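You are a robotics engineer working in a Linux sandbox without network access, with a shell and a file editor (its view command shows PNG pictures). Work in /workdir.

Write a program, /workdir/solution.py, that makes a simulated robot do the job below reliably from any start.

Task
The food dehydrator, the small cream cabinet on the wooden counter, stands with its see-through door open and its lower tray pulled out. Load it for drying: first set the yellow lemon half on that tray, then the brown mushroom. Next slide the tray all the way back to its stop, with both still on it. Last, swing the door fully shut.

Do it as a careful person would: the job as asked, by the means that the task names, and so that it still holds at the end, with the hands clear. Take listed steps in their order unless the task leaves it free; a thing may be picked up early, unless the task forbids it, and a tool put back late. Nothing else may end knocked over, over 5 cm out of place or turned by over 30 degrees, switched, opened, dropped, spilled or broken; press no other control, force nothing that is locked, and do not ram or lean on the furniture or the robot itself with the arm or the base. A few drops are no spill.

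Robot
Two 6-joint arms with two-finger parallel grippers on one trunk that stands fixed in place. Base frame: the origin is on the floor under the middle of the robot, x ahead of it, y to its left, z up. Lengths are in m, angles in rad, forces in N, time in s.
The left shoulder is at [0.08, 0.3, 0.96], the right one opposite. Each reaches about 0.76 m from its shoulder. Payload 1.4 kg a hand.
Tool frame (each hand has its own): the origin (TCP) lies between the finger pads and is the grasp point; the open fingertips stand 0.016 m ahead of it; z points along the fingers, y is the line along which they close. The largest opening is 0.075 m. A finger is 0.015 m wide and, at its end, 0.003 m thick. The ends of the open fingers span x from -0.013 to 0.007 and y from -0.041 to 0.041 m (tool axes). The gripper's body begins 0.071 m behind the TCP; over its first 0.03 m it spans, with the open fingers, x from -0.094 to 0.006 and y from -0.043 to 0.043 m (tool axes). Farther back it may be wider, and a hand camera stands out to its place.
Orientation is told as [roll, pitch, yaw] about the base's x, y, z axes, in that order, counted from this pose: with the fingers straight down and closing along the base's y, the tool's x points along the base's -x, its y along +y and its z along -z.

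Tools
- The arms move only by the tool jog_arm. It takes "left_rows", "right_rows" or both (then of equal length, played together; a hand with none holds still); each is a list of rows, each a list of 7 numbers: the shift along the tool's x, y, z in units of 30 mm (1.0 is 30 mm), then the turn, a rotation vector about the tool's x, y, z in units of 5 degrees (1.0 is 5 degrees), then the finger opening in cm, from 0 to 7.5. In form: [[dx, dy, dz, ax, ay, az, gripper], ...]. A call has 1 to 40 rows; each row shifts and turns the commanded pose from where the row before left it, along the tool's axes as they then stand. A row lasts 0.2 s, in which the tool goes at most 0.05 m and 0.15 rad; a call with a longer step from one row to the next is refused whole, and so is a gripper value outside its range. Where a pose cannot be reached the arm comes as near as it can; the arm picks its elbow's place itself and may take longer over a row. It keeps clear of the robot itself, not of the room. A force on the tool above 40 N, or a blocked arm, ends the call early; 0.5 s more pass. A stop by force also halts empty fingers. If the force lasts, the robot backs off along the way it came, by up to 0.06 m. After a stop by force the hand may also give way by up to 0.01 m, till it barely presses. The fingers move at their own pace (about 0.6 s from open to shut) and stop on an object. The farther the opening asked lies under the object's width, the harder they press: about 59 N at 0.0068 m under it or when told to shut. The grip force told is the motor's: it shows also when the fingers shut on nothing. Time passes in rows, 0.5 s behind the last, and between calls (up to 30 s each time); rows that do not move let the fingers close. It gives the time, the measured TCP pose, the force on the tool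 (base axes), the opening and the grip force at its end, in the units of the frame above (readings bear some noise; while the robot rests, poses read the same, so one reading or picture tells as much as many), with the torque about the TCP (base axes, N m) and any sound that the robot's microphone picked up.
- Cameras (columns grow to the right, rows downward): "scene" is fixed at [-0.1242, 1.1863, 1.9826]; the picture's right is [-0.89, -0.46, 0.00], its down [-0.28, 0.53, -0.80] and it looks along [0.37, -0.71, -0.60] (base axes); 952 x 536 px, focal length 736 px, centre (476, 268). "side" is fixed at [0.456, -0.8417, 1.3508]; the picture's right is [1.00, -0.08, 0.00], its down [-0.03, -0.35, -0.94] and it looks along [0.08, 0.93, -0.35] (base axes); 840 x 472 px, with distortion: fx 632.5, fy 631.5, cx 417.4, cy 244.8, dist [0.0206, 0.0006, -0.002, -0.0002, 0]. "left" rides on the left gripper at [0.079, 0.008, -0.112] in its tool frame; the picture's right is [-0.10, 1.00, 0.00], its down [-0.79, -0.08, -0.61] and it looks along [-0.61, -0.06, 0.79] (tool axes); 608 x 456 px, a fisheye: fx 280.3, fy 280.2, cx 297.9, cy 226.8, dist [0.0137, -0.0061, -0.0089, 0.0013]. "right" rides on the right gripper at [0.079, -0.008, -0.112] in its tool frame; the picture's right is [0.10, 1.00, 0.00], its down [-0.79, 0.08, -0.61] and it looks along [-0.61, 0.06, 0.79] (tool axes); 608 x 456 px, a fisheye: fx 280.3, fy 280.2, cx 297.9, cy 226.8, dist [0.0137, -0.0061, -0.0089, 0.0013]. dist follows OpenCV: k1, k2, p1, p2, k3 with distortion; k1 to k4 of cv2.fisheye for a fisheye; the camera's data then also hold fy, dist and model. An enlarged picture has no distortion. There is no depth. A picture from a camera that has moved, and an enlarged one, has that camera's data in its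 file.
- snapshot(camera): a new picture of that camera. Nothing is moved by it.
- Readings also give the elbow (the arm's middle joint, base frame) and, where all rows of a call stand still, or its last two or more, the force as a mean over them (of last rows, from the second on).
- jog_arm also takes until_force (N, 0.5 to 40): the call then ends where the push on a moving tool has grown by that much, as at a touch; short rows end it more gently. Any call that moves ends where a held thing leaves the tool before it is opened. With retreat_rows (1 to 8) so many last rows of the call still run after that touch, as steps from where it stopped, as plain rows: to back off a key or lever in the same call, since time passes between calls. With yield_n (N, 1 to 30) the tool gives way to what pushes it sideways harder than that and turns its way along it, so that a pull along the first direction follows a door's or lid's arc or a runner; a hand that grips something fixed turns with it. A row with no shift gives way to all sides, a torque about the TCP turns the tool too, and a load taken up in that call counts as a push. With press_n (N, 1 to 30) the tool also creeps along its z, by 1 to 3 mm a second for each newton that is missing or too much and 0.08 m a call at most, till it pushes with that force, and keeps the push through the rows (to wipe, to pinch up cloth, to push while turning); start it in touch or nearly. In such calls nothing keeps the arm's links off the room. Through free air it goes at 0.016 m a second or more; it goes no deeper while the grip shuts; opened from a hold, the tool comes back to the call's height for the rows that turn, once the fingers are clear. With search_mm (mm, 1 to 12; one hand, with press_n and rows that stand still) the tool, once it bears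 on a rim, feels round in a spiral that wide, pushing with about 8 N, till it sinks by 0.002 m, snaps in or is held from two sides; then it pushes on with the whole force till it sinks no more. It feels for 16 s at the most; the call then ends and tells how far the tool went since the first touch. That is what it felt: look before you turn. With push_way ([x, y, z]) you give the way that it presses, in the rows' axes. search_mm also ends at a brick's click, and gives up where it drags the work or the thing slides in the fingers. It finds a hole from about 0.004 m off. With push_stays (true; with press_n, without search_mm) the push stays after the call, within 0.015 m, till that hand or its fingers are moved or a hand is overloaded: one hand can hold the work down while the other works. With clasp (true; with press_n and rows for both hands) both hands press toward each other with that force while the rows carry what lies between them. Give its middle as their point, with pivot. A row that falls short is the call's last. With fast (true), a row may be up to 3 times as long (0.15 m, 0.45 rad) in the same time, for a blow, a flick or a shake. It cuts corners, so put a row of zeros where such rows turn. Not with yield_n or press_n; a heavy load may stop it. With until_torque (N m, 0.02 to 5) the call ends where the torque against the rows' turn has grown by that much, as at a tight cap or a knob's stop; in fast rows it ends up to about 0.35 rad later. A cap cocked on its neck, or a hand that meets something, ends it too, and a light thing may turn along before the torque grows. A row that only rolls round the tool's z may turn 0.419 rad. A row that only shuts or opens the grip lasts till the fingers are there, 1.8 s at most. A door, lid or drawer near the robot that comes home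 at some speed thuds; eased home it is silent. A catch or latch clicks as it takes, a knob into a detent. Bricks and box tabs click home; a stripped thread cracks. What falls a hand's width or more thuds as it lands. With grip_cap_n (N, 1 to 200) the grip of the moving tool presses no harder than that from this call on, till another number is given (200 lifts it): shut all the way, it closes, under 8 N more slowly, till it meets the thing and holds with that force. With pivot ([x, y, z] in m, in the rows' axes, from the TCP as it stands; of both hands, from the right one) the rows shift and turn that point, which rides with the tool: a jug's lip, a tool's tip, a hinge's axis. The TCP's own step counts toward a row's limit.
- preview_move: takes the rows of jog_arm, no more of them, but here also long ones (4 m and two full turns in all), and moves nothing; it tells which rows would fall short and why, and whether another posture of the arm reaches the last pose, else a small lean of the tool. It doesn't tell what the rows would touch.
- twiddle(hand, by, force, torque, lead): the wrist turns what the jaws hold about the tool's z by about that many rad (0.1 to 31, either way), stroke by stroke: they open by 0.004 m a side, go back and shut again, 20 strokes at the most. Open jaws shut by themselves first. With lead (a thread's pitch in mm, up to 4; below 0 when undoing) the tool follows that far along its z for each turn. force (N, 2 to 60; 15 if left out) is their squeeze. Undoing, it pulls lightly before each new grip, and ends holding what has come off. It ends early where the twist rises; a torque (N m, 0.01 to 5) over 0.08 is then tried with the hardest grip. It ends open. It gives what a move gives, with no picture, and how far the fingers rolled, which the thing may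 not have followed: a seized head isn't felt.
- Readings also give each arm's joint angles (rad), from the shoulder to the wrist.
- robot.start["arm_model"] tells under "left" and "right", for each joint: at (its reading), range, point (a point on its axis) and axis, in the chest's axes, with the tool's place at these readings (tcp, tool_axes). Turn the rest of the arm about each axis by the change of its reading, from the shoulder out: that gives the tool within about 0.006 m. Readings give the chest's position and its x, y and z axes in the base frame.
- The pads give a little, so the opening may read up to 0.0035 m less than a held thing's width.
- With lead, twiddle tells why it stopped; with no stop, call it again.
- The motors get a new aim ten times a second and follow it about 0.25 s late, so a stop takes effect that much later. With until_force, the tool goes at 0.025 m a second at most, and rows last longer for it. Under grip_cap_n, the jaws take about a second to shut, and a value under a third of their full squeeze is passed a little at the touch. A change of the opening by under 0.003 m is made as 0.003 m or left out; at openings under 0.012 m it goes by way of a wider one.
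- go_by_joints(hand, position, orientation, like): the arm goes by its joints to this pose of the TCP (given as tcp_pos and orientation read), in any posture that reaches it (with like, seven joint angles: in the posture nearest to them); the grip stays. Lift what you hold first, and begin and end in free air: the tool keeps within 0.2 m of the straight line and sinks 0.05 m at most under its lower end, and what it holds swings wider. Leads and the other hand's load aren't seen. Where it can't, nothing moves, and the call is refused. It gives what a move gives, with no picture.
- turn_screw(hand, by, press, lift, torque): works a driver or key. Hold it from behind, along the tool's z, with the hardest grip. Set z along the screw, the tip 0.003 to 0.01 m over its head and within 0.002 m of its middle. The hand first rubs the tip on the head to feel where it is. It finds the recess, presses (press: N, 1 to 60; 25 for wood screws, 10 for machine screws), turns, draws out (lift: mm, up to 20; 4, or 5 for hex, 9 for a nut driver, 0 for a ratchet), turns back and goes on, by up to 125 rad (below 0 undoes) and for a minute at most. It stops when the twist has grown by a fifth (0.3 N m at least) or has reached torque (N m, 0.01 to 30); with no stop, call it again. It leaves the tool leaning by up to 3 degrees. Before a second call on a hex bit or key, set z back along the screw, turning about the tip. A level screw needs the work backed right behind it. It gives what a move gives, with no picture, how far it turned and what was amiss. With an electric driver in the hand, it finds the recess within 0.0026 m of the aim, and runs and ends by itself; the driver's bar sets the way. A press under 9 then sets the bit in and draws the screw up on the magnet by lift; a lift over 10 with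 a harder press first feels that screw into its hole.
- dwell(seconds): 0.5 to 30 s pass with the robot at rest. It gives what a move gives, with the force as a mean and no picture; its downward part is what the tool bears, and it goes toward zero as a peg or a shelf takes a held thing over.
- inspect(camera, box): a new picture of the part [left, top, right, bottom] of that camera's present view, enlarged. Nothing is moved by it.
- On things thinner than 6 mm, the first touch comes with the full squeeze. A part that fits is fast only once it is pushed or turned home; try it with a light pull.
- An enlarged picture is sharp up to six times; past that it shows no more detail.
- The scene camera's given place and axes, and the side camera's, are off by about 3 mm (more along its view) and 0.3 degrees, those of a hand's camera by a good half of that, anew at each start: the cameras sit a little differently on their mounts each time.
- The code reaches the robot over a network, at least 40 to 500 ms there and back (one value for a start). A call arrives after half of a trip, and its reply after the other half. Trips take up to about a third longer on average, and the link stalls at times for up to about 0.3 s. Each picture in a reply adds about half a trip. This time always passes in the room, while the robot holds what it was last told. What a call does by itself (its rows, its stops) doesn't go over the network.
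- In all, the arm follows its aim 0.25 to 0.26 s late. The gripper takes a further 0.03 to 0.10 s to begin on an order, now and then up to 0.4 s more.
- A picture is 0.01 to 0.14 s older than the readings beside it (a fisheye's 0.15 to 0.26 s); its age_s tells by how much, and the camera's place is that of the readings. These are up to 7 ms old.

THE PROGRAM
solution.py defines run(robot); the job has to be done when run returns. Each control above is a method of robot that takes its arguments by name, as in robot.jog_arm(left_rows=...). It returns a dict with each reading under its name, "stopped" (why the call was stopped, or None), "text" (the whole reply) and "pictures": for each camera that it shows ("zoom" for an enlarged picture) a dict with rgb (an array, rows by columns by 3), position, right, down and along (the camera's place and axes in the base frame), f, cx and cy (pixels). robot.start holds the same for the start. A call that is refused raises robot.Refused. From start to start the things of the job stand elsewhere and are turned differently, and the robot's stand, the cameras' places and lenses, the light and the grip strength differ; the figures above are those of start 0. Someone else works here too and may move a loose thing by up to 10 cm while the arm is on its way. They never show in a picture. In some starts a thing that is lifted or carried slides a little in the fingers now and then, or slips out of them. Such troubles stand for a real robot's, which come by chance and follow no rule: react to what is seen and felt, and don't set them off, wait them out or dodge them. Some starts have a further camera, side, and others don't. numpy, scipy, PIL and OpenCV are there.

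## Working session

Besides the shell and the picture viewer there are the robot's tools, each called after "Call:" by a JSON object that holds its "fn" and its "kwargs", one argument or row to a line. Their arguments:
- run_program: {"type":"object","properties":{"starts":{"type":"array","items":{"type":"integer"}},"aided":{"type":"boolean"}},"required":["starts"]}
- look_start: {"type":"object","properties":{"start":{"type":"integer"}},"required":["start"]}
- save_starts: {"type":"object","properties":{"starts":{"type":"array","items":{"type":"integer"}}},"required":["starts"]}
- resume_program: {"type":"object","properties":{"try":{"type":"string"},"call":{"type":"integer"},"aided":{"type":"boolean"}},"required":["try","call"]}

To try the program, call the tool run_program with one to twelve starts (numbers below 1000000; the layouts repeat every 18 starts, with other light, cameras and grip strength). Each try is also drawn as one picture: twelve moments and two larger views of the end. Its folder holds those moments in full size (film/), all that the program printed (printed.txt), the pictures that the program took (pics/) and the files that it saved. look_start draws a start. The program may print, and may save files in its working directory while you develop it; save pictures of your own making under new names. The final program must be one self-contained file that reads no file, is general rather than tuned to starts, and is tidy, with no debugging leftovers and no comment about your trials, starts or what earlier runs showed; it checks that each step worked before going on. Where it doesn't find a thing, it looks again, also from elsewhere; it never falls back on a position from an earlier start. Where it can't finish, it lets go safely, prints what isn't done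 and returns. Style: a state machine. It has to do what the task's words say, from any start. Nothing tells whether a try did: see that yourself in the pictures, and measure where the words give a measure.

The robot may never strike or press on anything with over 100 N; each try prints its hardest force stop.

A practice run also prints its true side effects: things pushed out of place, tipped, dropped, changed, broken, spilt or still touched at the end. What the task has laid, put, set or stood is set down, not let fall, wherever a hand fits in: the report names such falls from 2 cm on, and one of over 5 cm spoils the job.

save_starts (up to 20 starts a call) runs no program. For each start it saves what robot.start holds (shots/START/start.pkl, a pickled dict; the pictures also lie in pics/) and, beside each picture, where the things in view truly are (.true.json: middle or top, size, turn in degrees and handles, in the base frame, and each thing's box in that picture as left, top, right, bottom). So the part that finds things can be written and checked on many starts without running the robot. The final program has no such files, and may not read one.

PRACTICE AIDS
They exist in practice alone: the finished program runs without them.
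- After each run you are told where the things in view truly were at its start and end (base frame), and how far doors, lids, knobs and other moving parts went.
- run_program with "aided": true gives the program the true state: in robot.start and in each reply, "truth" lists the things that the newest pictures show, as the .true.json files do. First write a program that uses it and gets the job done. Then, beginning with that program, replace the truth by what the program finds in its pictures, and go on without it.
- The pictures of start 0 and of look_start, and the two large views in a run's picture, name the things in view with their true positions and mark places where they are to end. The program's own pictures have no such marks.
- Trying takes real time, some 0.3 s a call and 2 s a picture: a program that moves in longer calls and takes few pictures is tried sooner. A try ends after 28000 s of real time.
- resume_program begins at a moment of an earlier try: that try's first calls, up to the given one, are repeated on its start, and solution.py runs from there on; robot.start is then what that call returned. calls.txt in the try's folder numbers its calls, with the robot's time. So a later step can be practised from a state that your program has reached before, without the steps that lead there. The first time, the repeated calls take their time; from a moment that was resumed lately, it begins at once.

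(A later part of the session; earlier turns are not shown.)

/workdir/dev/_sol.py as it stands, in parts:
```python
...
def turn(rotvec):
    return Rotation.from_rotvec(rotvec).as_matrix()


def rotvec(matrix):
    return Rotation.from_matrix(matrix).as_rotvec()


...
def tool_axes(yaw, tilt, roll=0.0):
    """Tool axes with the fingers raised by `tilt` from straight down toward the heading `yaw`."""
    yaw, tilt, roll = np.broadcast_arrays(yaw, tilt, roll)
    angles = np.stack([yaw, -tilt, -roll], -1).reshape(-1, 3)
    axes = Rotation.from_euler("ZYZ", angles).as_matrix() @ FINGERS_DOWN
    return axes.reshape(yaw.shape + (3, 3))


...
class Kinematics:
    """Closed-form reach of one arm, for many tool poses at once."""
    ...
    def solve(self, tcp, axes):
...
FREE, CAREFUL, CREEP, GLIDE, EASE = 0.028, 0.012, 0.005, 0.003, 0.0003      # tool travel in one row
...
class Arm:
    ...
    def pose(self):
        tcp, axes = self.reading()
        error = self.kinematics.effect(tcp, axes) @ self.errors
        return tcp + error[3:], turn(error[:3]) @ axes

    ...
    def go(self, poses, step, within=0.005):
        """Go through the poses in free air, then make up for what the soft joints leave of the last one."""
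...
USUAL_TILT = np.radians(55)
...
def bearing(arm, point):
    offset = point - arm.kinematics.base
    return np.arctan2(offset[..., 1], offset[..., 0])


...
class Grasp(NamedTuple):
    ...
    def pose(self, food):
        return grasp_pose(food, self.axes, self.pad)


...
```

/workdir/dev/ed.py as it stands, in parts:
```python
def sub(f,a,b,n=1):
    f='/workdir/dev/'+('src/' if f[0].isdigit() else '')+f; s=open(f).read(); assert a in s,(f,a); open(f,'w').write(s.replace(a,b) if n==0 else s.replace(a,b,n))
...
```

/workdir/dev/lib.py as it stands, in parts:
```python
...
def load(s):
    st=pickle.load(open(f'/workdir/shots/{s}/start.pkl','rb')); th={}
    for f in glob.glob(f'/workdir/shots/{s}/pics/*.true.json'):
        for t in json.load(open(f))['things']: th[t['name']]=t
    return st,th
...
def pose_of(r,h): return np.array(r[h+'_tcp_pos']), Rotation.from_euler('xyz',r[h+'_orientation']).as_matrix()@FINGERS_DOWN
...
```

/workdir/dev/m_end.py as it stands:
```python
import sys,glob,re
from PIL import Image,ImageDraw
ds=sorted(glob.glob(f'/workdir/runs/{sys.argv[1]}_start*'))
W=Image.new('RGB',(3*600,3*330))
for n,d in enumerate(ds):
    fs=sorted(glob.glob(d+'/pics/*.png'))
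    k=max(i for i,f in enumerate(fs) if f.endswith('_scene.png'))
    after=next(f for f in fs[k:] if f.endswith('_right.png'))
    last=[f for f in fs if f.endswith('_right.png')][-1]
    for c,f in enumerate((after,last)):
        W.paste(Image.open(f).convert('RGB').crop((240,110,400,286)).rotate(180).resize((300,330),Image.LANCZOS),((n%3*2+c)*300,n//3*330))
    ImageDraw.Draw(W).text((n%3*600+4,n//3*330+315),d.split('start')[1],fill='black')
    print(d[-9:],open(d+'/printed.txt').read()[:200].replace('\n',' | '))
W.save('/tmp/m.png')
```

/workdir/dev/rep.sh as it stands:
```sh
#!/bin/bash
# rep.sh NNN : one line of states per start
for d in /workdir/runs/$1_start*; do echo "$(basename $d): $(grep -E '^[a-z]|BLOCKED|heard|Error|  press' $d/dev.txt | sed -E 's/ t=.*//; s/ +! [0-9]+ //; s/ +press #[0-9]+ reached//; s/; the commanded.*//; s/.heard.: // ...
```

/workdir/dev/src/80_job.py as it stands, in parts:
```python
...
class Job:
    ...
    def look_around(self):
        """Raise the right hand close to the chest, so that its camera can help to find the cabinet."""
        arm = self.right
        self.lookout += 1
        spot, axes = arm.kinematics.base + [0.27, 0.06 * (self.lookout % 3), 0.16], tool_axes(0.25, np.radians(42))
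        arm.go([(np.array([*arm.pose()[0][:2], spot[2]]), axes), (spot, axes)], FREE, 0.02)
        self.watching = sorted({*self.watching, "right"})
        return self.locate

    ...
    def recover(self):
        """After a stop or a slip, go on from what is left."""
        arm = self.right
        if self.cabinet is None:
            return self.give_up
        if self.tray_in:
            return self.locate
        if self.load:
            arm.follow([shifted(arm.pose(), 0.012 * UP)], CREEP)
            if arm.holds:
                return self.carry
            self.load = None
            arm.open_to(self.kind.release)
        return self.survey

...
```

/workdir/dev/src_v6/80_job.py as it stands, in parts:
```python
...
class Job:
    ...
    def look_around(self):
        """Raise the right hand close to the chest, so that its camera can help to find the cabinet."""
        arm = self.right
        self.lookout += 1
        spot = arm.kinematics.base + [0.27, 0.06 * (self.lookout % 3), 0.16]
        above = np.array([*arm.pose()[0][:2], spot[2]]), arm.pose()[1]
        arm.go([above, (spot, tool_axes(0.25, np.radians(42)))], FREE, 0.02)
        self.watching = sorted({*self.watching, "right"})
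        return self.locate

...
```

Call:
{"fn": "run_program", "kwargs": {
  "starts": [5031,5036,5037,5038,5039,5040,5041,5042,5043]
}}

```text
start 5031: the program ran to its end; ended at 313 s after 117 calls; force stops 0; side effects: none; picture: runs/067_start5031/film.png
truly, at the start (base frame, m): lemon half middle [0.624, -0.323, 0.915], turned 114.0 degrees; lower dehydrator tray mesh top [0.64, 0.08, 0.943], turned -90.0 degrees; mushroom middle [0.478, -0.344, 0.922], turned 34.0 degrees; lower dehydrator tray middle [0.637, 0.08, 0.943], slid to 0.16 (shut 0.0, open 0.17); dehydrator door middle [0.526, 0.261, 1.0], turned to 108.0 degrees (shut 0.0, open 110.0); empty ginger ale can middle [0.55, -0.428, 0.944], turned -90.0 degrees; tumble dryer start button middle [0.451, 0.465, 0.76], slid to -0.0 (shut 0.0, open 0.002); empty lemonade can middle [0.56, -0.513, 0.944], turned -90.0 degrees; tumble dryer power button middle [0.451, 0.57, 0.76], slid to -0.0 (shut 0.0, open 0.002)
truly, at the end (base frame, m): lemon half middle [0.753, 0.09, 0.959], turned 168.0 degrees; mushroom middle [0.77, 0.007, 0.967], turned 86.0 degrees; lower dehydrator tray middle [0.797, 0.08, 0.943], slid to 0.0 (shut 0.0, open 0.17); dehydrator door middle [0.664, 0.075, 1.0], turned to 0.0 degrees (shut 0.0, open 110.0); dehydrator dial middle [0.659, -0.01, 1.13], turned to 0.0 degrees (shut 0.0, open 180.0); tumble dryer start button middle [0.451, 0.465, 0.76], slid to -0.0 (shut 0.0, open 0.002); upper dehydrator tray middle [0.797, 0.08, 1.018], slid to 0.0 (shut 0.0, open 0.17); empty ginger ale can middle [0.55, -0.428, 0.944], turned -90.0 degrees; tumble dryer power button middle [0.451, 0.57, 0.76], slid to -0.0 (shut 0.0, open 0.002); food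 dehydrator middle [0.8, 0.08, 1.03], turned -90.0 degrees
truly, parts that move: lower dehydrator tray slides from 0 (shut) to 170 (open) mm: 160 at the start, -0 to 160 on the way, 0 at the end; dehydrator door turns from 0 (shut) to 110 (open) degrees: 108 at the start, 0 to 108 on the way, 0 at the end; tumble dryer start button slides from 0 (shut) to 2 (open) mm: -0 at the start, -0 to -0 on the way, -0 at the end; tumble dryer power button slides from 0 (shut) to 2 (open) mm: -0 at the start, -0 to -0 on the way, -0 at the end; dehydrator dial turns from 0 (shut) to 180 (open) degrees: 0 at the start, 0 to 0 on the way, 0 at the end; upper dehydrator tray slides from 0 (shut) to 170 (open) mm: 0 at the start, 0 to 0 on the way, 0 at the end; charger switch turns from -7 (shut) to 7 (open) degrees: -7 at the start, -7 to -7 on the way, -7 at the end; left charger contact slides from 0 (shut) to 7 (open) mm: -0 at the start, -0 to -0 on the way, -0 at the end

start 5036: the program ran to its end; ended at 3 s after 1 calls; force stops 0; side effects: none; picture: runs/067_start5036/film.png
truly, at the start (base frame, m): lemon half middle [0.534, -0.305, 0.915], turned -155.0 degrees; lower dehydrator tray mesh top [0.69, 0.03, 0.943], turned -90.0 degrees; mushroom middle [0.653, -0.359, 0.922], turned -173.0 degrees; lower dehydrator tray middle [0.687, 0.03, 0.943], slid to 0.16 (shut 0.0, open 0.17); dehydrator door middle [0.576, 0.211, 1.0], turned to 108.0 degrees (shut 0.0, open 110.0); tumble dryer start button middle [0.501, 0.415, 0.76], slid to -0.0 (shut 0.0, open 0.002); empty ginger ale can middle [0.6, -0.486, 0.944], turned -90.0 degrees; empty lemonade can middle [0.61, -0.571, 0.944], turned -90.0 degrees; tumble dryer power button middle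 [0.501, 0.52, 0.76], slid to -0.0 (shut 0.0, open 0.002); rechargeable battery middle [0.68, -0.701, 0.907], turned -90.0 degrees; rechargeable battery middle [0.692, -0.741, 0.907], turned -81.0 degrees; tumble dryer program dial middle [0.493, 0.675, 0.776], turned to 0.0 degrees (shut 0.0, open 315.0); rechargeable battery middle [0.68, -0.781, 0.907], turned -72.0 degrees
truly, at the end (base frame, m): lemon half middle [0.534, -0.305, 0.915], turned -155.0 degrees; lower dehydrator tray mesh top [0.69, 0.03, 0.943], turned -90.0 degrees; mushroom middle [0.653, -0.359, 0.922], turned -173.0 degrees; lower dehydrator tray middle [0.687, 0.03, 0.943], slid to 0.16 (shut 0.0, open 0.17); dehydrator door middle [0.576, 0.211, 1.0], turned to 108.0 degrees (shut 0.0, open 110.0); tumble dryer power button middle [0.501, 0.52, 0.76], slid to -0.0 (shut 0.0, open 0.002); empty ginger ale can middle [0.6, -0.486, 0.944], turned -90.0 degrees; empty lemonade can middle [0.61, -0.571, 0.944], turned -90.0 degrees; tumble dryer program dial middle [0.493, 0.675, 0.776], turned to 0.0 degrees (shut 0.0, open 315.0); rechargeable battery middle [0.68, -0.701, 0.907], turned -90.0 degrees
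truly, parts that move: lower dehydrator tray slides from 0 (shut) to 170 (open) mm: 160 at the start, 160 to 160 on the way, 160 at the end; dehydrator door turns from 0 (shut) to 110 (open) degrees: 108 at the start, 108 to 108 on the way, 108 at the end; tumble dryer start button slides from 0 (shut) to 2 (open) mm: -0 at the start, -0 to -0 on the way, -0 at the end; tumble dryer power button slides from 0 (shut) to 2 (open) mm: -0 at the start, -0 to -0 on the way, -0 at the end; tumble dryer program dial turns from 0 (shut) to 315 (open) degrees: 0 at the start, 0 to 0 on the way, 0 at the end
the right arm: a pose on its way is out of reach
Not done: lemon half on the tray, mushroom on the tray, tray slid in, door shut

start 5037: the program ran to its end; ended at 302 s after 129 calls; force stops 0; side effects: none; picture: runs/067_start5037/film.png
truly, at the start (base frame, m): lemon half middle [0.683, -0.169, 0.915], turned -145.0 degrees; lower dehydrator tray mesh top [0.69, 0.03, 0.943], turned -90.0 degrees; mushroom middle [0.649, -0.305, 0.922], turned -5.0 degrees; lower dehydrator tray middle [0.687, 0.03, 0.943], slid to 0.16 (shut 0.0, open 0.17); dehydrator door middle [0.576, 0.211, 1.0], turned to 108.0 degrees (shut 0.0, open 110.0); empty ginger ale can middle [0.6, -0.387, 0.944], turned -90.0 degrees; tumble dryer start button middle [0.501, 0.415, 0.76], slid to -0.0 (shut 0.0, open 0.002); empty lemonade can middle [0.61, -0.472, 0.944], turned -90.0 degrees; tumble dryer power button middle [0.501, 0.52, 0.76], slid to -0.0 (shut 0.0, open 0.002); rechargeable battery middle [0.68, -0.602, 0.907], turned -90.0 degrees; tumble dryer program dial middle [0.493, 0.675, 0.776], turned to 0.0 degrees (shut 0.0, open 315.0); rechargeable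 battery middle [0.692, -0.642, 0.907], turned -81.0 degrees
truly, at the end (base frame, m): lemon half middle [0.804, 0.06, 0.959], turned -126.0 degrees; mushroom middle [0.788, -0.067, 0.967], turned 73.0 degrees; lower dehydrator tray middle [0.847, 0.03, 0.943], slid to 0.0 (shut 0.0, open 0.17); dehydrator door middle [0.715, 0.025, 1.0], turned to 0.0 degrees (shut 0.0, open 110.0); dehydrator dial middle [0.709, -0.06, 1.13], turned to 0.0 degrees (shut 0.0, open 180.0); empty ginger ale can middle [0.6, -0.387, 0.944], turned -90.0 degrees; tumble dryer start button middle [0.501, 0.415, 0.76], slid to -0.0 (shut 0.0, open 0.002); upper dehydrator tray middle [0.847, 0.03, 1.018], slid to 0.0 (shut 0.0, open 0.17); tumble dryer power button middle [0.501, 0.52, 0.76], slid to -0.0 (shut 0.0, open 0.002); empty lemonade can middle [0.61, -0.472, 0.944], turned -90.0 degrees; food dehydrator middle [0.85, 0.03, 1.03], turned -90.0 degrees
truly, parts that move: lower dehydrator tray slides from 0 (shut) to 170 (open) mm: 160 at the start, -0 to 160 on the way, 0 at the end; dehydrator door turns from 0 (shut) to 110 (open) degrees: 108 at the start, 0 to 108 on the way, 0 at the end; tumble dryer start button slides from 0 (shut) to 2 (open) mm: -0 at the start, -0 to -0 on the way, -0 at the end; tumble dryer power button slides from 0 (shut) to 2 (open) mm: -0 at the start, -0 to -0 on the way, -0 at the end; tumble dryer program dial turns from 0 (shut) to 315 (open) degrees: 0 at the start, 0 to 0 on the way, 0 at the end; dehydrator dial turns from 0 (shut) to 180 (open) degrees: 0 at the start, 0 to 0 on the way, 0 at the end; upper dehydrator tray slides from 0 (shut) to 170 (open) mm: 0 at the start, 0 to 0 on the way, 0 at the end; can crusher lever turns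 from 0 (shut) to 104 (open) degrees: -0 at the start, -0 to -0 on the way, -0 at the end

start 5038: the program ran to its end; ended at 290 s after 110 calls; force stops 0; side effects: none; picture: runs/067_start5038/film.png
truly, at the start (base frame, m): lemon half middle [0.594, -0.238, 0.915], turned -14.0 degrees; lower dehydrator tray mesh top [0.74, -0.02, 0.943], turned -90.0 degrees; mushroom middle [0.624, -0.394, 0.922], turned -92.0 degrees; lower dehydrator tray middle [0.737, -0.02, 0.943], slid to 0.16 (shut 0.0, open 0.17); dehydrator door middle [0.626, 0.161, 1.0], turned to 108.0 degrees (shut 0.0, open 110.0); tumble dryer start button middle [0.551, 0.365, 0.76], slid to -0.0 (shut 0.0, open 0.002); tumble dryer power button middle [0.551, 0.47, 0.76], slid to -0.0 (shut 0.0, open 0.002); empty ginger ale can middle [0.65, -0.522, 0.944], turned -90.0 degrees; tumble dryer program dial middle [0.543, 0.625, 0.776], turned to 0.0 degrees (shut 0.0, open 315.0); empty lemonade can middle [0.66, -0.607, 0.944], turned -90.0 degrees
truly, at the end (base frame, m): lemon half middle [0.852, -0.009, 0.959], turned 4.0 degrees; mushroom middle [0.828, -0.116, 0.964], turned -63.0 degrees; lower dehydrator tray middle [0.897, -0.02, 0.943], slid to 0.0 (shut 0.0, open 0.17); dehydrator door middle [0.764, -0.025, 1.0], turned to 0.0 degrees (shut 0.0, open 110.0); dehydrator dial middle [0.759, -0.11, 1.13], turned to 0.0 degrees (shut 0.0, open 180.0); tumble dryer start button middle [0.551, 0.365, 0.76], slid to -0.0 (shut 0.0, open 0.002); upper dehydrator tray middle [0.897, -0.02, 1.018], slid to 0.0 (shut 0.0, open 0.17); empty ginger ale can middle [0.65, -0.522, 0.944], turned -90.0 degrees; food dehydrator middle [0.9, -0.02, 1.03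], turned -90.0 degrees; tumble dryer power button middle [0.551, 0.47, 0.76], slid to -0.0 (shut 0.0, open 0.002)
truly, parts that move: lower dehydrator tray slides from 0 (shut) to 170 (open) mm: 160 at the start, -0 to 160 on the way, 0 at the end; dehydrator door turns from 0 (shut) to 110 (open) degrees: 108 at the start, -0 to 108 on the way, 0 at the end; tumble dryer start button slides from 0 (shut) to 2 (open) mm: -0 at the start, -0 to -0 on the way, -0 at the end; tumble dryer power button slides from 0 (shut) to 2 (open) mm: -0 at the start, -0 to -0 on the way, -0 at the end; tumble dryer program dial turns from 0 (shut) to 315 (open) degrees: 0 at the start, 0 to 0 on the way, 0 at the end; dehydrator dial turns from 0 (shut) to 180 (open) degrees: 0 at the start, 0 to 0 on the way, 0 at the end; upper dehydrator tray slides from 0 (shut) to 170 (open) mm: 0 at the start, 0 to 0 on the way, 0 at the end; charger switch turns from -7 (shut) to 7 (open) degrees: -7 at the start, -7 to -7 on the way, -7 at the end

start 5039: the program ran to its end; ended at 296 s after 124 calls; force stops 0; side effects: none; picture: runs/067_start5039/film.png
truly, at the start (base frame, m): lemon half middle [0.64, -0.279, 0.915], turned -176.0 degrees; lower dehydrator tray mesh top [0.69, -0.02, 0.943], turned -90.0 degrees; mushroom middle [0.681, -0.519, 0.922], turned -163.0 degrees; lower dehydrator tray middle [0.687, -0.02, 0.943], slid to 0.16 (shut 0.0, open 0.17); dehydrator door middle [0.576, 0.161, 1.0], turned to 108.0 degrees (shut 0.0, open 110.0); tumble dryer start button middle [0.501, 0.365, 0.76], slid to -0.0 (shut 0.0, open 0.002); tumble dryer power button middle [0.501, 0.47, 0.76], slid to -0.0 (shut 0.0, open 0.002); empty ginger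 ale can middle [0.6, -0.553, 0.944], turned -90.0 degrees; tumble dryer program dial middle [0.493, 0.625, 0.776], turned to 0.0 degrees (shut 0.0, open 315.0); empty lemonade can middle [0.61, -0.638, 0.944], turned -90.0 degrees; dehydrator dial middle [0.709, -0.11, 1.13], turned to 0.0 degrees (shut 0.0, open 180.0)
truly, at the end (base frame, m): lemon half middle [0.802, -0.066, 0.959], turned -157.0 degrees; mushroom middle [0.787, 0.046, 0.966], turned -74.0 degrees; lower dehydrator tray middle [0.847, -0.02, 0.943], slid to 0.0 (shut 0.0, open 0.17); dehydrator door middle [0.714, -0.025, 1.0], turned to 0.0 degrees (shut 0.0, open 110.0); dehydrator dial middle [0.709, -0.11, 1.13], turned to 0.0 degrees (shut 0.0, open 180.0); empty ginger ale can middle [0.6, -0.553, 0.944], turned -90.0 degrees; tumble dryer start button middle [0.501, 0.365, 0.76], slid to -0.0 (shut 0.0, open 0.002); empty lemonade can middle [0.61, -0.638, 0.944], turned -90.0 degrees; tumble dryer power button middle [0.501, 0.47, 0.76], slid to -0.0 (shut 0.0, open 0.002)
truly, parts that move: lower dehydrator tray slides from 0 (shut) to 170 (open) mm: 160 at the start, -0 to 160 on the way, 0 at the end; dehydrator door turns from 0 (shut) to 110 (open) degrees: 108 at the start, 0 to 108 on the way, 0 at the end; tumble dryer start button slides from 0 (shut) to 2 (open) mm: -0 at the start, -0 to -0 on the way, -0 at the end; tumble dryer power button slides from 0 (shut) to 2 (open) mm: -0 at the start, -0 to -0 on the way, -0 at the end; tumble dryer program dial turns from 0 (shut) to 315 (open) degrees: 0 at the start, 0 to 0 on the way, 0 at the end; dehydrator dial turns from 0 (shut) to 180 (open) degrees: 0 at the start, 0 to 0 on the way, 0 at the end; upper dehydrator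 tray slides from 0 (shut) to 170 (open) mm: 0 at the start, 0 to 0 on the way, 0 at the end; clothes peg jaw turns from 0 (shut) to 14 (open) degrees: -0 at the start, -0 to -0 on the way, -0 at the end

start 5040: the program ran to its end; ended at 322 s after 129 calls; force stops 0; side effects: none; picture: runs/067_start5040/film.png
truly, at the start (base frame, m): lemon half middle [0.588, -0.134, 0.915], turned -30.0 degrees; lower dehydrator tray mesh top [0.69, 0.03, 0.943], turned -90.0 degrees; mushroom middle [0.684, -0.282, 0.922], turned -33.0 degrees; lower dehydrator tray middle [0.687, 0.03, 0.943], slid to 0.16 (shut 0.0, open 0.17); dehydrator door middle [0.576, 0.211, 1.0], turned to 108.0 degrees (shut 0.0, open 110.0); empty ginger ale can middle [0.6, -0.396, 0.944], turned -90.0 degrees; tumble dryer start button middle [0.501, 0.415, 0.76], slid to -0.0 (shut 0.0, open 0.002); empty lemonade can middle [0.61, -0.481, 0.944], turned -90.0 degrees; rechargeable battery middle [0.68, -0.611, 0.907], turned -90.0 degrees; tumble dryer program dial middle [0.493, 0.675, 0.776], turned to 0.0 degrees (shut 0.0, open 315.0)
truly, at the end (base frame, m): lemon half middle [0.801, 0.041, 0.959], turned -31.0 degrees; mushroom middle [0.783, -0.054, 0.966], turned 4.0 degrees; lower dehydrator tray middle [0.847, 0.03, 0.943], slid to 0.0 (shut 0.0, open 0.17); dehydrator door middle [0.715, 0.025, 1.0], turned to 0.0 degrees (shut 0.0, open 110.0); dehydrator dial middle [0.709, -0.06, 1.13], turned to 0.0 degrees (shut 0.0, open 180.0); empty ginger ale can middle [0.6, -0.396, 0.944], turned -90.0 degrees; tumble dryer start button middle [0.501, 0.415, 0.76], slid to -0.0 (shut 0.0, open 0.002); upper dehydrator tray middle [0.847, 0.03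, 1.018], slid to 0.0 (shut 0.0, open 0.17); tumble dryer power button middle [0.501, 0.52, 0.76], slid to -0.0 (shut 0.0, open 0.002); food dehydrator middle [0.85, 0.03, 1.03], turned -90.0 degrees; empty lemonade can middle [0.61, -0.481, 0.944], turned -90.0 degrees
truly, parts that move: lower dehydrator tray slides from 0 (shut) to 170 (open) mm: 160 at the start, -0 to 160 on the way, 0 at the end; dehydrator door turns from 0 (shut) to 110 (open) degrees: 108 at the start, 0 to 108 on the way, 0 at the end; tumble dryer start button slides from 0 (shut) to 2 (open) mm: -0 at the start, -0 to -0 on the way, -0 at the end; tumble dryer program dial turns from 0 (shut) to 315 (open) degrees: 0 at the start, 0 to 0 on the way, 0 at the end; dehydrator dial turns from 0 (shut) to 180 (open) degrees: 0 at the start, 0 to 0 on the way, 0 at the end; upper dehydrator tray slides from 0 (shut) to 170 (open) mm: 0 at the start, 0 to 0 on the way, 0 at the end; tumble dryer power button slides from 0 (shut) to 2 (open) mm: -0 at the start, -0 to -0 on the way, -0 at the end; clothes peg jaw turns from 0 (shut) to 14 (open) degrees: -0 at the start, -0 to -0 on the way, -0 at the end

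start 5041: the program ran to its end; ended at 359 s after 147 calls; force stops 0; side effects: none; picture: runs/067_start5041/film.png
truly, at the start (base frame, m): lemon half middle [0.698, -0.176, 0.915], turned 33.0 degrees; lower dehydrator tray mesh top [0.74, -0.02, 0.943], turned -90.0 degrees; mushroom middle [0.59, -0.198, 0.922], turned 121.0 degrees; lower dehydrator tray middle [0.737, -0.02, 0.943], slid to 0.16 (shut 0.0, open 0.17); dehydrator door middle [0.626, 0.161, 1.0], turned to 108.0 degrees (shut 0.0, open 110.0); tumble dryer start button middle [0.551, 0.365, 0.76], slid to -0.0 (shut 0.0, open 0.002); tumble dryer power button middle [0.551, 0.47, 0.76], slid to -0.0 (shut 0.0, open 0.002); empty ginger ale can middle [0.65, -0.343, 0.944], turned -90.0 degrees; empty lemonade can middle [0.66, -0.428, 0.944], turned -90.0 degrees; tumble dryer program dial middle [0.543, 0.625, 0.776], turned to 0.0 degrees (shut 0.0, open 315.0); rechargeable battery middle [0.73, -0.558, 0.907], turned -90.0 degrees
truly, at the end (base frame, m): lemon half middle [0.853, 0.009, 0.959], turned 42.0 degrees; mushroom middle [0.826, -0.103, 0.966], turned 128.0 degrees; lower dehydrator tray middle [0.897, -0.02, 0.943], slid to 0.0 (shut 0.0, open 0.17); dehydrator door middle [0.765, -0.025, 1.0], turned to 0.0 degrees (shut 0.0, open 110.0); empty ginger ale can middle [0.65, -0.343, 0.944], turned -90.0 degrees; dehydrator dial middle [0.759, -0.11, 1.13], turned to 0.0 degrees (shut 0.0, open 180.0); empty lemonade can middle [0.66, -0.428, 0.944], turned -90.0 degrees; tumble dryer start button middle [0.551, 0.365, 0.76], slid to -0.0 (shut 0.0, open 0.002); upper dehydrator tray middle [0.897, -0.02, 1.018], slid to 0.0 (shut 0.0, open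 0.17); food dehydrator middle [0.9, -0.02, 1.03], turned -90.0 degrees; tumble dryer power button middle [0.551, 0.47, 0.76], slid to -0.0 (shut 0.0, open 0.002)
truly, parts that move: lower dehydrator tray slides from 0 (shut) to 170 (open) mm: 160 at the start, 0 to 160 on the way, 0 at the end; dehydrator door turns from 0 (shut) to 110 (open) degrees: 108 at the start, 0 to 108 on the way, 0 at the end; tumble dryer start button slides from 0 (shut) to 2 (open) mm: -0 at the start, -0 to -0 on the way, -0 at the end; tumble dryer power button slides from 0 (shut) to 2 (open) mm: -0 at the start, -0 to -0 on the way, -0 at the end; tumble dryer program dial turns from 0 (shut) to 315 (open) degrees: 0 at the start, 0 to 0 on the way, 0 at the end; dehydrator dial turns from 0 (shut) to 180 (open) degrees: 0 at the start, 0 to 0 on the way, 0 at the end; upper dehydrator tray slides from 0 (shut) to 170 (open) mm: 0 at the start, 0 to 0 on the way, 0 at the end; can crusher lever turns from 0 (shut) to 104 (open) degrees: -0 at the start, -0 to -0 on the way, -0 at the end
the right arm: stopped in row 7 (right hand): the held thing left the tool; the commanded pose is now the measured one

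start 5042: the program ran to its end; ended at 261 s after 100 calls; force stops 0; side effects: none; picture: runs/067_start5042/film.png
truly, at the start (base frame, m): lemon half middle [0.646, -0.318, 0.915], turned 23.0 degrees; lower dehydrator tray mesh top [0.69, 0.03, 0.943], turned -90.0 degrees; mushroom middle [0.523, -0.403, 0.922], turned 171.0 degrees; lower dehydrator tray middle [0.687, 0.03, 0.943], slid to 0.16 (shut 0.0, open 0.17); dehydrator door middle [0.576, 0.211, 1.0], turned to 108.0 degrees (shut 0.0, open 110.0); tumble dryer start button middle [0.501, 0.415, 0.76], slid to -0.0 (shut 0.0, open 0.002); empty ginger ale can middle [0.6, -0.475, 0.944], turned -90.0 degrees; tumble dryer power button middle [0.501, 0.52, 0.76], slid to -0.0 (shut 0.0, open 0.002); empty lemonade can middle [0.61, -0.56, 0.944], turned -90.0 degrees; tumble dryer program dial middle [0.493, 0.675, 0.776], turned to 0.0 degrees (shut 0.0, open 315.0)
truly, at the end (base frame, m): lemon half middle [0.805, 0.062, 0.959], turned 57.0 degrees; mushroom middle [0.787, -0.015, 0.967], turned -139.0 degrees; lower dehydrator tray middle [0.847, 0.03, 0.943], slid to 0.0 (shut 0.0, open 0.17); dehydrator door middle [0.714, 0.025, 1.0], turned to 0.0 degrees (shut 0.0, open 110.0); dehydrator dial middle [0.709, -0.06, 1.13], turned to 0.0 degrees (shut 0.0, open 180.0); tumble dryer start button middle [0.501, 0.415, 0.76], slid to -0.0 (shut 0.0, open 0.002); upper dehydrator tray middle [0.847, 0.03, 1.018], slid to 0.0 (shut 0.0, open 0.17); tumble dryer power button middle [0.501, 0.52, 0.76], slid to -0.0 (shut 0.0, open 0.002); empty ginger ale can middle [0.6, -0.475, 0.944], turned -90.0 degrees; food dehydrator middle [0.85, 0.03, 1.03], turned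 -90.0 degrees
truly, parts that move: lower dehydrator tray slides from 0 (shut) to 170 (open) mm: 160 at the start, -0 to 160 on the way, 0 at the end; dehydrator door turns from 0 (shut) to 110 (open) degrees: 108 at the start, 0 to 108 on the way, 0 at the end; tumble dryer start button slides from 0 (shut) to 2 (open) mm: -0 at the start, -0 to -0 on the way, -0 at the end; tumble dryer power button slides from 0 (shut) to 2 (open) mm: -0 at the start, -0 to -0 on the way, -0 at the end; tumble dryer program dial turns from 0 (shut) to 315 (open) degrees: 0 at the start, 0 to 0 on the way, 0 at the end; dehydrator dial turns from 0 (shut) to 180 (open) degrees: 0 at the start, 0 to 0 on the way, 0 at the end; upper dehydrator tray slides from 0 (shut) to 170 (open) mm: 0 at the start, 0 to 0 on the way, 0 at the end; charger switch turns from -7 (shut) to 7 (open) degrees: -7 at the start, -7 to -7 on the way, -7 at the end

start 5043: the program ran to its end; ended at 326 s after 122 calls; force stops 0; side effects: none; picture: runs/067_start5043/film.png
truly, at the start (base frame, m): lemon half middle [0.551, -0.16, 0.915], turned -25.0 degrees; lower dehydrator tray mesh top [0.69, -0.02, 0.943], turned -90.0 degrees; mushroom middle [0.526, -0.287, 0.922], turned 159.0 degrees; lower dehydrator tray middle [0.687, -0.02, 0.943], slid to 0.16 (shut 0.0, open 0.17); dehydrator door middle [0.576, 0.161, 1.0], turned to 108.0 degrees (shut 0.0, open 110.0); tumble dryer start button middle [0.501, 0.365, 0.76], slid to -0.0 (shut 0.0, open 0.002); empty ginger ale can middle [0.6, -0.347, 0.944], turned -90.0 degrees; tumble dryer power button middle [0.501, 0.47, 0.76], slid to -0.0 (shut 0.0, open 0.002); empty lemonade can middle [0.61, -0.432,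 0.944], turned -90.0 degrees; tumble dryer program dial middle [0.493, 0.625, 0.776], turned to 0.0 degrees (shut 0.0, open 315.0); rechargeable battery middle [0.68, -0.562, 0.907], turned -90.0 degrees; rechargeable battery middle [0.692, -0.602, 0.907], turned -81.0 degrees; dehydrator dial middle [0.709, -0.11, 1.13], turned to 0.0 degrees (shut 0.0, open 180.0); rechargeable battery middle [0.68, -0.642, 0.907], turned -72.0 degrees
truly, at the end (base frame, m): lemon half middle [0.817, 0.009, 0.959], turned -9.0 degrees; mushroom middle [0.819, -0.087, 0.966], turned 179.0 degrees; lower dehydrator tray middle [0.847, -0.02, 0.943], slid to 0.0 (shut 0.0, open 0.17); dehydrator door middle [0.714, -0.025, 1.0], turned to 0.0 degrees (shut 0.0, open 110.0); empty ginger ale can middle [0.6, -0.347, 0.944], turned -90.0 degrees; dehydrator dial middle [0.709, -0.11, 1.13], turned to 0.0 degrees (shut 0.0, open 180.0); empty lemonade can middle [0.61, -0.432, 0.944], turned -90.0 degrees; tumble dryer start button middle [0.501, 0.365, 0.76], slid to -0.0 (shut 0.0, open 0.002); upper dehydrator tray middle [0.847, -0.02, 1.018], slid to 0.0 (shut 0.0, open 0.17); tumble dryer power button middle [0.501, 0.47, 0.76], slid to -0.0 (shut 0.0, open 0.002); food dehydrator middle [0.85, -0.02, 1.03], turned -90.0 degrees
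truly, parts that move: lower dehydrator tray slides from 0 (shut) to 170 (open) mm: 160 at the start, -0 to 160 on the way, 0 at the end; dehydrator door turns from 0 (shut) to 110 (open) degrees: 108 at the start, 0 to 108 on the way, 0 at the end; tumble dryer start button slides from 0 (shut) to 2 (open) mm: -0 at the start, -0 to -0 on the way, -0 at the end; tumble dryer power button slides from 0 (shut) to 2 (open) mm: -0 at the start, -0 to -0 on the way, -0 at the end; tumble dryer program dial turns from 0 (shut) to 315 (open) degrees: 0 at the start, 0 to 0 on the way, 0 at the end; dehydrator dial turns from 0 (shut) to 180 (open) degrees: 0 at the start, 0 to 0 on the way, 0 at the end; upper dehydrator tray slides from 0 (shut) to 170 (open) mm: 0 at the start, 0 to 0 on the way, 0 at the end; clothes peg jaw turns from 0 (shut) to 14 (open) degrees: -0 at the start, -0 to -0 on the way, -0 at the end
```

```bash
cd /workdir/dev; cat ../runs/067_start5036/dev.txt; python3 - <<'EOF'
import pickle
L=pickle.load(open('/workdir/runs/067_start5036/log.pkl','rb'))
print({k:v for k,v in L[0][2].items() if 'right' in k})
print(L[1][2]['text'][:1500]); print(len(L[1][1]['right_rows']))
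for s in (5031,5037,5038,5039,5040,5041,5042,5043):
    L=pickle.load(open(f'/workdir/runs/067_start{s}/log.pkl','rb'))
    print(s,L[0][2]['right_tcp_pos'],L[0][2]['right_orientation'],L[0][2]['chest position'],'reach' in L[1][2]['text'])
EOF
./rep.sh 067; python3 m_end.py 067
```

```text
locate t=0.0 mt None
look_around t=0.0 mt None
    ! 1 {'right hand out of reach, approached as far as the arm can': 'row 9 (row 9: joint 4 at its end (1 is at the shoulder); short by 0.01 m and 0.035 rad)'}
   BLOCKED the right arm: a pose on its way is out of reach
recover t=2.5 mt None
give_up t=2.5 mt None
end 2.5
{'right_tcp_pos': [0.313, -0.5508, 0.8866], 'right_orientation': [-0.014, -0.003, -0.002], 'right_wrist_force': [0.3, 1.1, -0.3], 'right_wrist_torque': [0.03, -0.01, -0.03], 'right_grip_width': 0.0749, 'right_gripper_force': 0.1, 'right_joint angles': [-0.698, 0.483, 0.0, 1.595, 1.052, 1.58, -0.696], 'right_elbow': [0.1693, -0.392, 1.194]}
time: 2.5
left_tcp_pos: [0.308, 0.3009, 0.8853]
left_orientation: [-0.004, -0.01, 0.002]
left_wrist_force: [0.1, -0.6, -0.2]
left_wrist_torque: [0.04, -0.01, -0.04]
left_grip_width: 0.0749
left_gripper_force: 0.0
left_joint angles: [-0.005, 0.136, 0.0, 2.063, 0.932, 1.567, -0.003]
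left_elbow: [0.116, 0.3001, 1.222]
right_tcp_pos: [0.3135, -0.551, 1.1073]
right_orientation: [0.002, -0.701, 0.241]
right_wrist_force: [1.1, 0.4, 0.0]
right_wrist_torque: [-0.01, 0.05, -0.08]
right_grip_width: 0.0749
right_gripper_force: 0.0
right_joint angles: [-0.976, 0.23, 0.0, 1.098, 1.529, 0.92, -1.121]
right_elbow: [0.105, -0.367, 1.2167]
right hand out of reach, approached as far as the arm can: row 9 (row 9: joint 4 at its end (1 is at the shoulder); short by 0.01 m and 0.035 rad)
right joints allow a turn about the tool's z of: [0.175, -0.873]
chest position: [0.0002, 0.0001, 0.9599]
chest axes: [[1.0, 0.0, 0.0], [0.0, 1.0, 0.0], [0.0, 0.0, 1.0]]
22
5031 [0.3055, -0.2975, 0.8843] [0.007, -0.002, 0.011] [-0.0002, 0.0, 0.9602] False
5037 [0.396, -0.3037, 0.8845] [-0.009, 0.002, -0.002] [-0.0002, 0.0001, 0.9599] False
5038 [0.3973, -0.3009, 0.8847] [0.005, -0.002, 0.002] [0.0001, 0.0001, 0.96] False
5039 [0.3986, -0.3008, 0.8839] [0.005, -0.005, 0.0] [0.0, -0.0, 0.96] False
5040 [0.3967, -0.3006, 0.8846] [0.007, 0.002, 0.002] [-0.0002, -0.0002, 0.9601] False
5041 [0.3974, -0.3033, 0.8845] [-0.009, -0.002, -0.002] [-0.0, -0.0, 0.9602] False
5042 [0.3933, -0.2977, 0.8843] [0.007, 0.016, 0.009] [0.0, -0.0002, 0.9599] False
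5043 [0.3965, -0.3011, 0.8847] [0.002, 0.002, 0.0] [0.0002, 0.0001, 0.9599] False
067_start5031: locate look_around locate survey approach close_in PICK PICK survey push_tray  -3.2 locate survey swing_door {'click'}  10.1 check_door end 310.5 
067_start5036: locate look_around    BLOCKED the right arm: a pose on its way is out of reach recover give_up end 2.5 
067_start5037: locate look_around locate PICK PICK survey push_tray  3.4 locate survey look_again locate survey look_again locate survey look_again locate survey swing_door {'click'}  6.3 check_door end 300.3 
067_start5038: locate look_around locate PICK PICK survey push_tray  -3.5 locate survey swing_door check_door swing_door {'click'}  6.2 check_door end 287.2 
067_start5039: locate look_around locate PICK PICK survey push_tray {'thud'}  -2.1 locate survey look_again locate survey look_again locate survey swing_door check_door swing_door {'click'}  9.9 check_door end 293.8 
067_start5040: locate look_around locate PICK survey approach close_in PICK survey push_tray  -0.9 locate survey swing_door {'click'}  7.2 check_door end 319.5 
067_start5041: locate look_around locate survey approach close_in take carry    BLOCKED the right arm: stopped in row 7 (right hand): the held thing left the tool recover PICK PICK survey push_tray  -3.1 locate survey swing_door check_door swing_door {'click'}  2.2 check_door end 356.6 
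067_start5042: locate look_around locate PICK PICK survey push_tray {'thud'}  -3.9 locate survey swing_door {'click'}  8.5 check_door end 258.8 
067_start5043: locate look_around locate survey approach close_in PICK PICK survey push_tray {'thud'}  -2.2 locate survey swing_door check_door swing_door {'click'}  3.4 check_door end 323.5 
start5031 Traceback (most recent call last):
  File "/workdir/dev/m_end.py", line 8, in <module>
    after=next(f for f in fs[k:] if f.endswith('_right.png'))
StopIteration
```

```bash
cd /workdir/dev; cat m_end.py; cat > t_look.py <<'EOF'
from lib import *
for s in range(18):
    st,th=load(s); K=Kinematics(st,'right'); tcp,axes=pose_of(st,'right')
    out=[]
    for mode in ('old','bear42','bear55'):
      for k in (1,):
        spot,ax=K.base+[0.27,0.06*(k%3),0.16],tool_axes(0.25,np.radians(42))
        above_=np.array([*tcp[:2],spot[2]]); b=np.arctan2(*(above_-K.base)[1::-1])
        mid=(above_, ax if mode=='old' else tool_axes(b,np.radians(int(mode[4:]))))
        sp=[]
        for (p,r),(q,u) in (((tcp,axes),mid),(mid,(spot,ax))):
            t=np.linspace(0,1,20)[:,None]; R=turn(t*rotvec(u@r.T))@r
            sp.append(K.solve(p+t*(q-p),R).spare.min())
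        out.append(f'{mode} {1000*sp[0]:.0f} {1000*sp[1]:.0f}')
    print(s,tcp,out)
for k in range(3):
    spot,ax=K.base+[0.27,0.06*(k%3),0.16],tool_axes(0.25,np.radians(42)); print(k,K.solve(spot,ax).spare)
EOF
python3 t_look.py
```

```text
import sys,glob,re
from PIL import Image,ImageDraw
ds=sorted(glob.glob(f'/workdir/runs/{sys.argv[1]}_start*'))
W=Image.new('RGB',(3*600,3*330))
for n,d in enumerate(ds):
    fs=sorted(glob.glob(d+'/pics/*.png'))
    k=max(i for i,f in enumerate(fs) if f.endswith('_scene.png'))
    after=next(f for f in fs[k:] if f.endswith('_right.png'))
    last=[f for f in fs if f.endswith('_right.png')][-1]
    for c,f in enumerate((after,last)):
        W.paste(Image.open(f).convert('RGB').crop((240,110,400,286)).rotate(180).resize((300,330),Image.LANCZOS),((n%3*2+c)*300,n//3*330))
    ImageDraw.Draw(W).text((n%3*600+4,n//3*330+315),d.split('start')[1],fill='black')
    print(d[-9:],open(d+'/printed.txt').read()[:200].replace('\n',' | '))
W.save('/tmp/m.png')
0 [ 0.3965 -0.3013  0.8842] ['old 70 66', 'bear42 73 66', 'bear55 73 66']
1 [ 0.3972 -0.2995  0.8848] ['old 71 66', 'bear42 74 66', 'bear55 74 66']
2 [ 0.3936 -0.2978  0.8841] ['old 71 66', 'bear42 72 66', 'bear55 72 66']
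3 [ 0.3966 -0.3006  0.8844] ['old 71 66', 'bear42 73 66', 'bear55 73 66']
4 [ 0.3938 -0.2995  0.8841] ['old 70 66', 'bear42 72 66', 'bear55 72 66']
5 [ 0.3972 -0.303   0.8843] ['old 70 66', 'bear42 74 66', 'bear55 74 66']
6 [ 0.3975 -0.3007  0.8848] ['old 71 66', 'bear42 73 66', 'bear55 73 66']
7 [ 0.3973 -0.3028  0.8844] ['old 70 66', 'bear42 74 66', 'bear55 74 66']
8 [ 0.3972 -0.301   0.8845] ['old 71 66', 'bear42 73 66', 'bear55 73 66']
9 [ 0.3059 -0.3     0.8844] ['old 54 54', 'bear42 58 58', 'bear55 85 66']
10 [ 0.3984 -0.2977  0.8841] ['old 71 66', 'bear42 74 66', 'bear55 74 66']
11 [ 0.3989 -0.3008  0.8849] ['old 71 66', 'bear42 74 66', 'bear55 74 66']
12 [ 0.3975 -0.2977  0.8841] ['old 71 66', 'bear42 74 66', 'bear55 74 66']
13 [ 0.3973 -0.3008  0.8841] ['old 71 66', 'bear42 74 66', 'bear55 74 66']
14 [ 0.3128 -0.5512  0.8868] ['old -7 -7', 'bear42 72 63', 'bear55 72 66']
15 [ 0.396  -0.2969  0.884 ] ['old 71 66', 'bear42 73 66', 'bear55 73 66']
16 [ 0.3971 -0.3032  0.884 ] ['old 70 66', 'bear42 74 66', 'bear55 74 66']
17 [ 0.3983 -0.3009  0.884 ] ['old 71 66', 'bear42 74 66', 'bear55 74 66']
0 0.06003085433125542
1 0.06574561773768482
2 0.0675148896827449
```

```bash
cd /workdir/dev; python3 - <<'EOF'
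from ed import *
sub('80_job.py','''        spot, axes = arm.kinematics.base + [0.27, 0.06 * (self.lookout % 3), 0.16], tool_axes(0.25, np.radians(42))
        arm.go([(np.array([*arm.pose()[0][:2], spot[2]]), axes), (spot, axes)], FREE, 0.02)
''','''        spot = arm.kinematics.base + [0.27, 0.06 * (self.lookout % 3), 0.16]
        raised = np.array([*arm.pose()[0][:2], spot[2]])
        arm.go([(raised, tool_axes(bearing(arm, raised), USUAL_TILT)), (spot, tool_axes(0.25, np.radians(42)))],
               FREE, 0.02)
''')
sub('80_job.py','''        if self.cabinet is None:
            return self.give_up
        if self.tray_in:
            return self.locate
''','''        if self.tray_in or not self.cabinet:
            return self.locate
''')
sub('m_end.py',"    k=max(","    if len(fs)<10: continue\n    k=max(")
EOF
python3 m_end.py 067; cat ../runs/067_start5031/dev.txt | sed -n '/^swing_door/,$p' | cut -c1-200
```

```text
start5031 
start5037 
start5038 
start5039 
start5040 
start5041 the right arm: stopped in row 7 (right hand): the held thing left the tool; the commanded pose is now the measured one | 
start5042 
start5043 
swing_door t=240.5 mt None
    shut #94 l 15.0 w 0.0 f 0.0
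    follow #95 l at [-207.8  245.1  166.1] [-53.1  67.6] miss [-0.5 -0.2 -2.1] F [-2.2 -1.6 -0.9] w 0.0 f 0.1
    sight_cabinet #96 share 0.86 shift [ -5.3   2.9 -10.1] turn [1.6 1.6 0.9]
    follow #98 l at [-51.4 -62.9 172.4] [-26.2  68.6] miss [-0.8  0.   4.2] F [-6.   2.3 -3. ] w 0.0 f 0.1
    ! 99 {'heard': 'click'}
    follow #99 l at [-38.1 -65.  172.4] [-25.6  68.6] miss [-1.   0.   4.2] F [-7.2  2.8 -2.4] w 0.0 f 0.0
    follow #100 l at [-36.1 -65.5 172.1] [-25.7  68.6] miss [-1.1 -0.4  3.9] F [-7.3  3.9 -2. ] w 0.0 f 0.0
    follow #101 l at [-34.2 -64.6 172. ] [-25.6  68.7] miss [-1.   0.5  3.8] F [-6.7  2.1 -2.3] w 0.0 f 0.0
    follow #102 l at [-32.8 -64.7 173.4] [-25.5  68.7] miss [-1.4  0.4  5.2] F [-7.1  3.3 -2.3] w 0.0 f 0.0
    follow #103 l at [-31.6 -64.4 172.9] [-25.4  68.7] miss [-2.   0.7  4.7] F [-7.9  3.1 -3.1] w 0.0 f 0.0
    follow #104 l at [-28.9 -65.6 172.6] [-25.4  68.7] miss [-1.1 -0.5  4.4] F [-6.5  3.1 -3.4] w 0.0 f 0.1
    follow #105 l at [-27.5 -65.6 173.2] [-25.4  68.7] miss [-1.4 -0.5  5. ] F [-6.4  3.3 -2.9] w 0.0 f 0.0
    follow #106 l at [-25.9 -65.3 173.7] [-25.5  68.8] miss [-1.6 -0.2  5.5] F [-6.4  3.3 -2.2] w 0.0 f 0.1
    follow #107 l at [-24.2 -65.2 174.1] [-25.5  68.7] miss [-1.7 -0.1  5.9] F [-6.3  2.9 -2.4] w 0.0 f 0.1
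    follow #108 l at [-22.8 -65.4 174.3] [-25.4  68.7] miss [-2.2 -0.3  6.1] F [-7.3  3.3 -4. ] w 0.0 f 0.1
    follow #109 l at [-21.5 -65.2 174.2] [-25.4  68.6] miss [-2.7 -0.1  6. ] F [-12.    6.9  -5.9] w 0.0 f 0.1
    follow #110 l at [-19.7 -65.5 173.9] [-25.4  68.7] miss [-2.7 -0.4  5.7] F [-7.   2.9 -3.2] w 0.0 f 0.1
    follow #111 l at [-19.1 -65.3 174.3] [-25.6  68.6] miss [-3.9 -0.3  6.1] F [-7.9  3.1 -2.7] w 0.0 f 0.0
    follow #112 l at [-19.  -66.1 172.8] [-26.   68.2] miss [-5.5 -1.1  4.6] F [-8.3  4.1 -3. ] w 0.0 f 0.2
    press #112 reached 10.1
    follow #113 l at [-73.2 -65.5 169.7] [-25.6  68.2] miss [-4.2 -0.4  1.5] F [ 5.8 -2.4  2.5] w 0.0 f 0.0
    follow #114 l at [-341.4  219.7  176.6] [-19.1  46.7] miss [-1.4 -0.3  6.6] F [ 0.8 -0.6 -0.2] w 0.0 f 0.1
check_door t=310.5 mt None
    sight_cabinet #115 share 0.73 shift [ 2.5  2.5 -1.3] turn [ 0.7 -0.6 -0.6]
    sight_cabinet #116 share 0.84 shift [-1.2 -0.3 -0.8] turn [-0.   0.1 -0.4]
    find_door #117 0.0 true None
end 310.5
```

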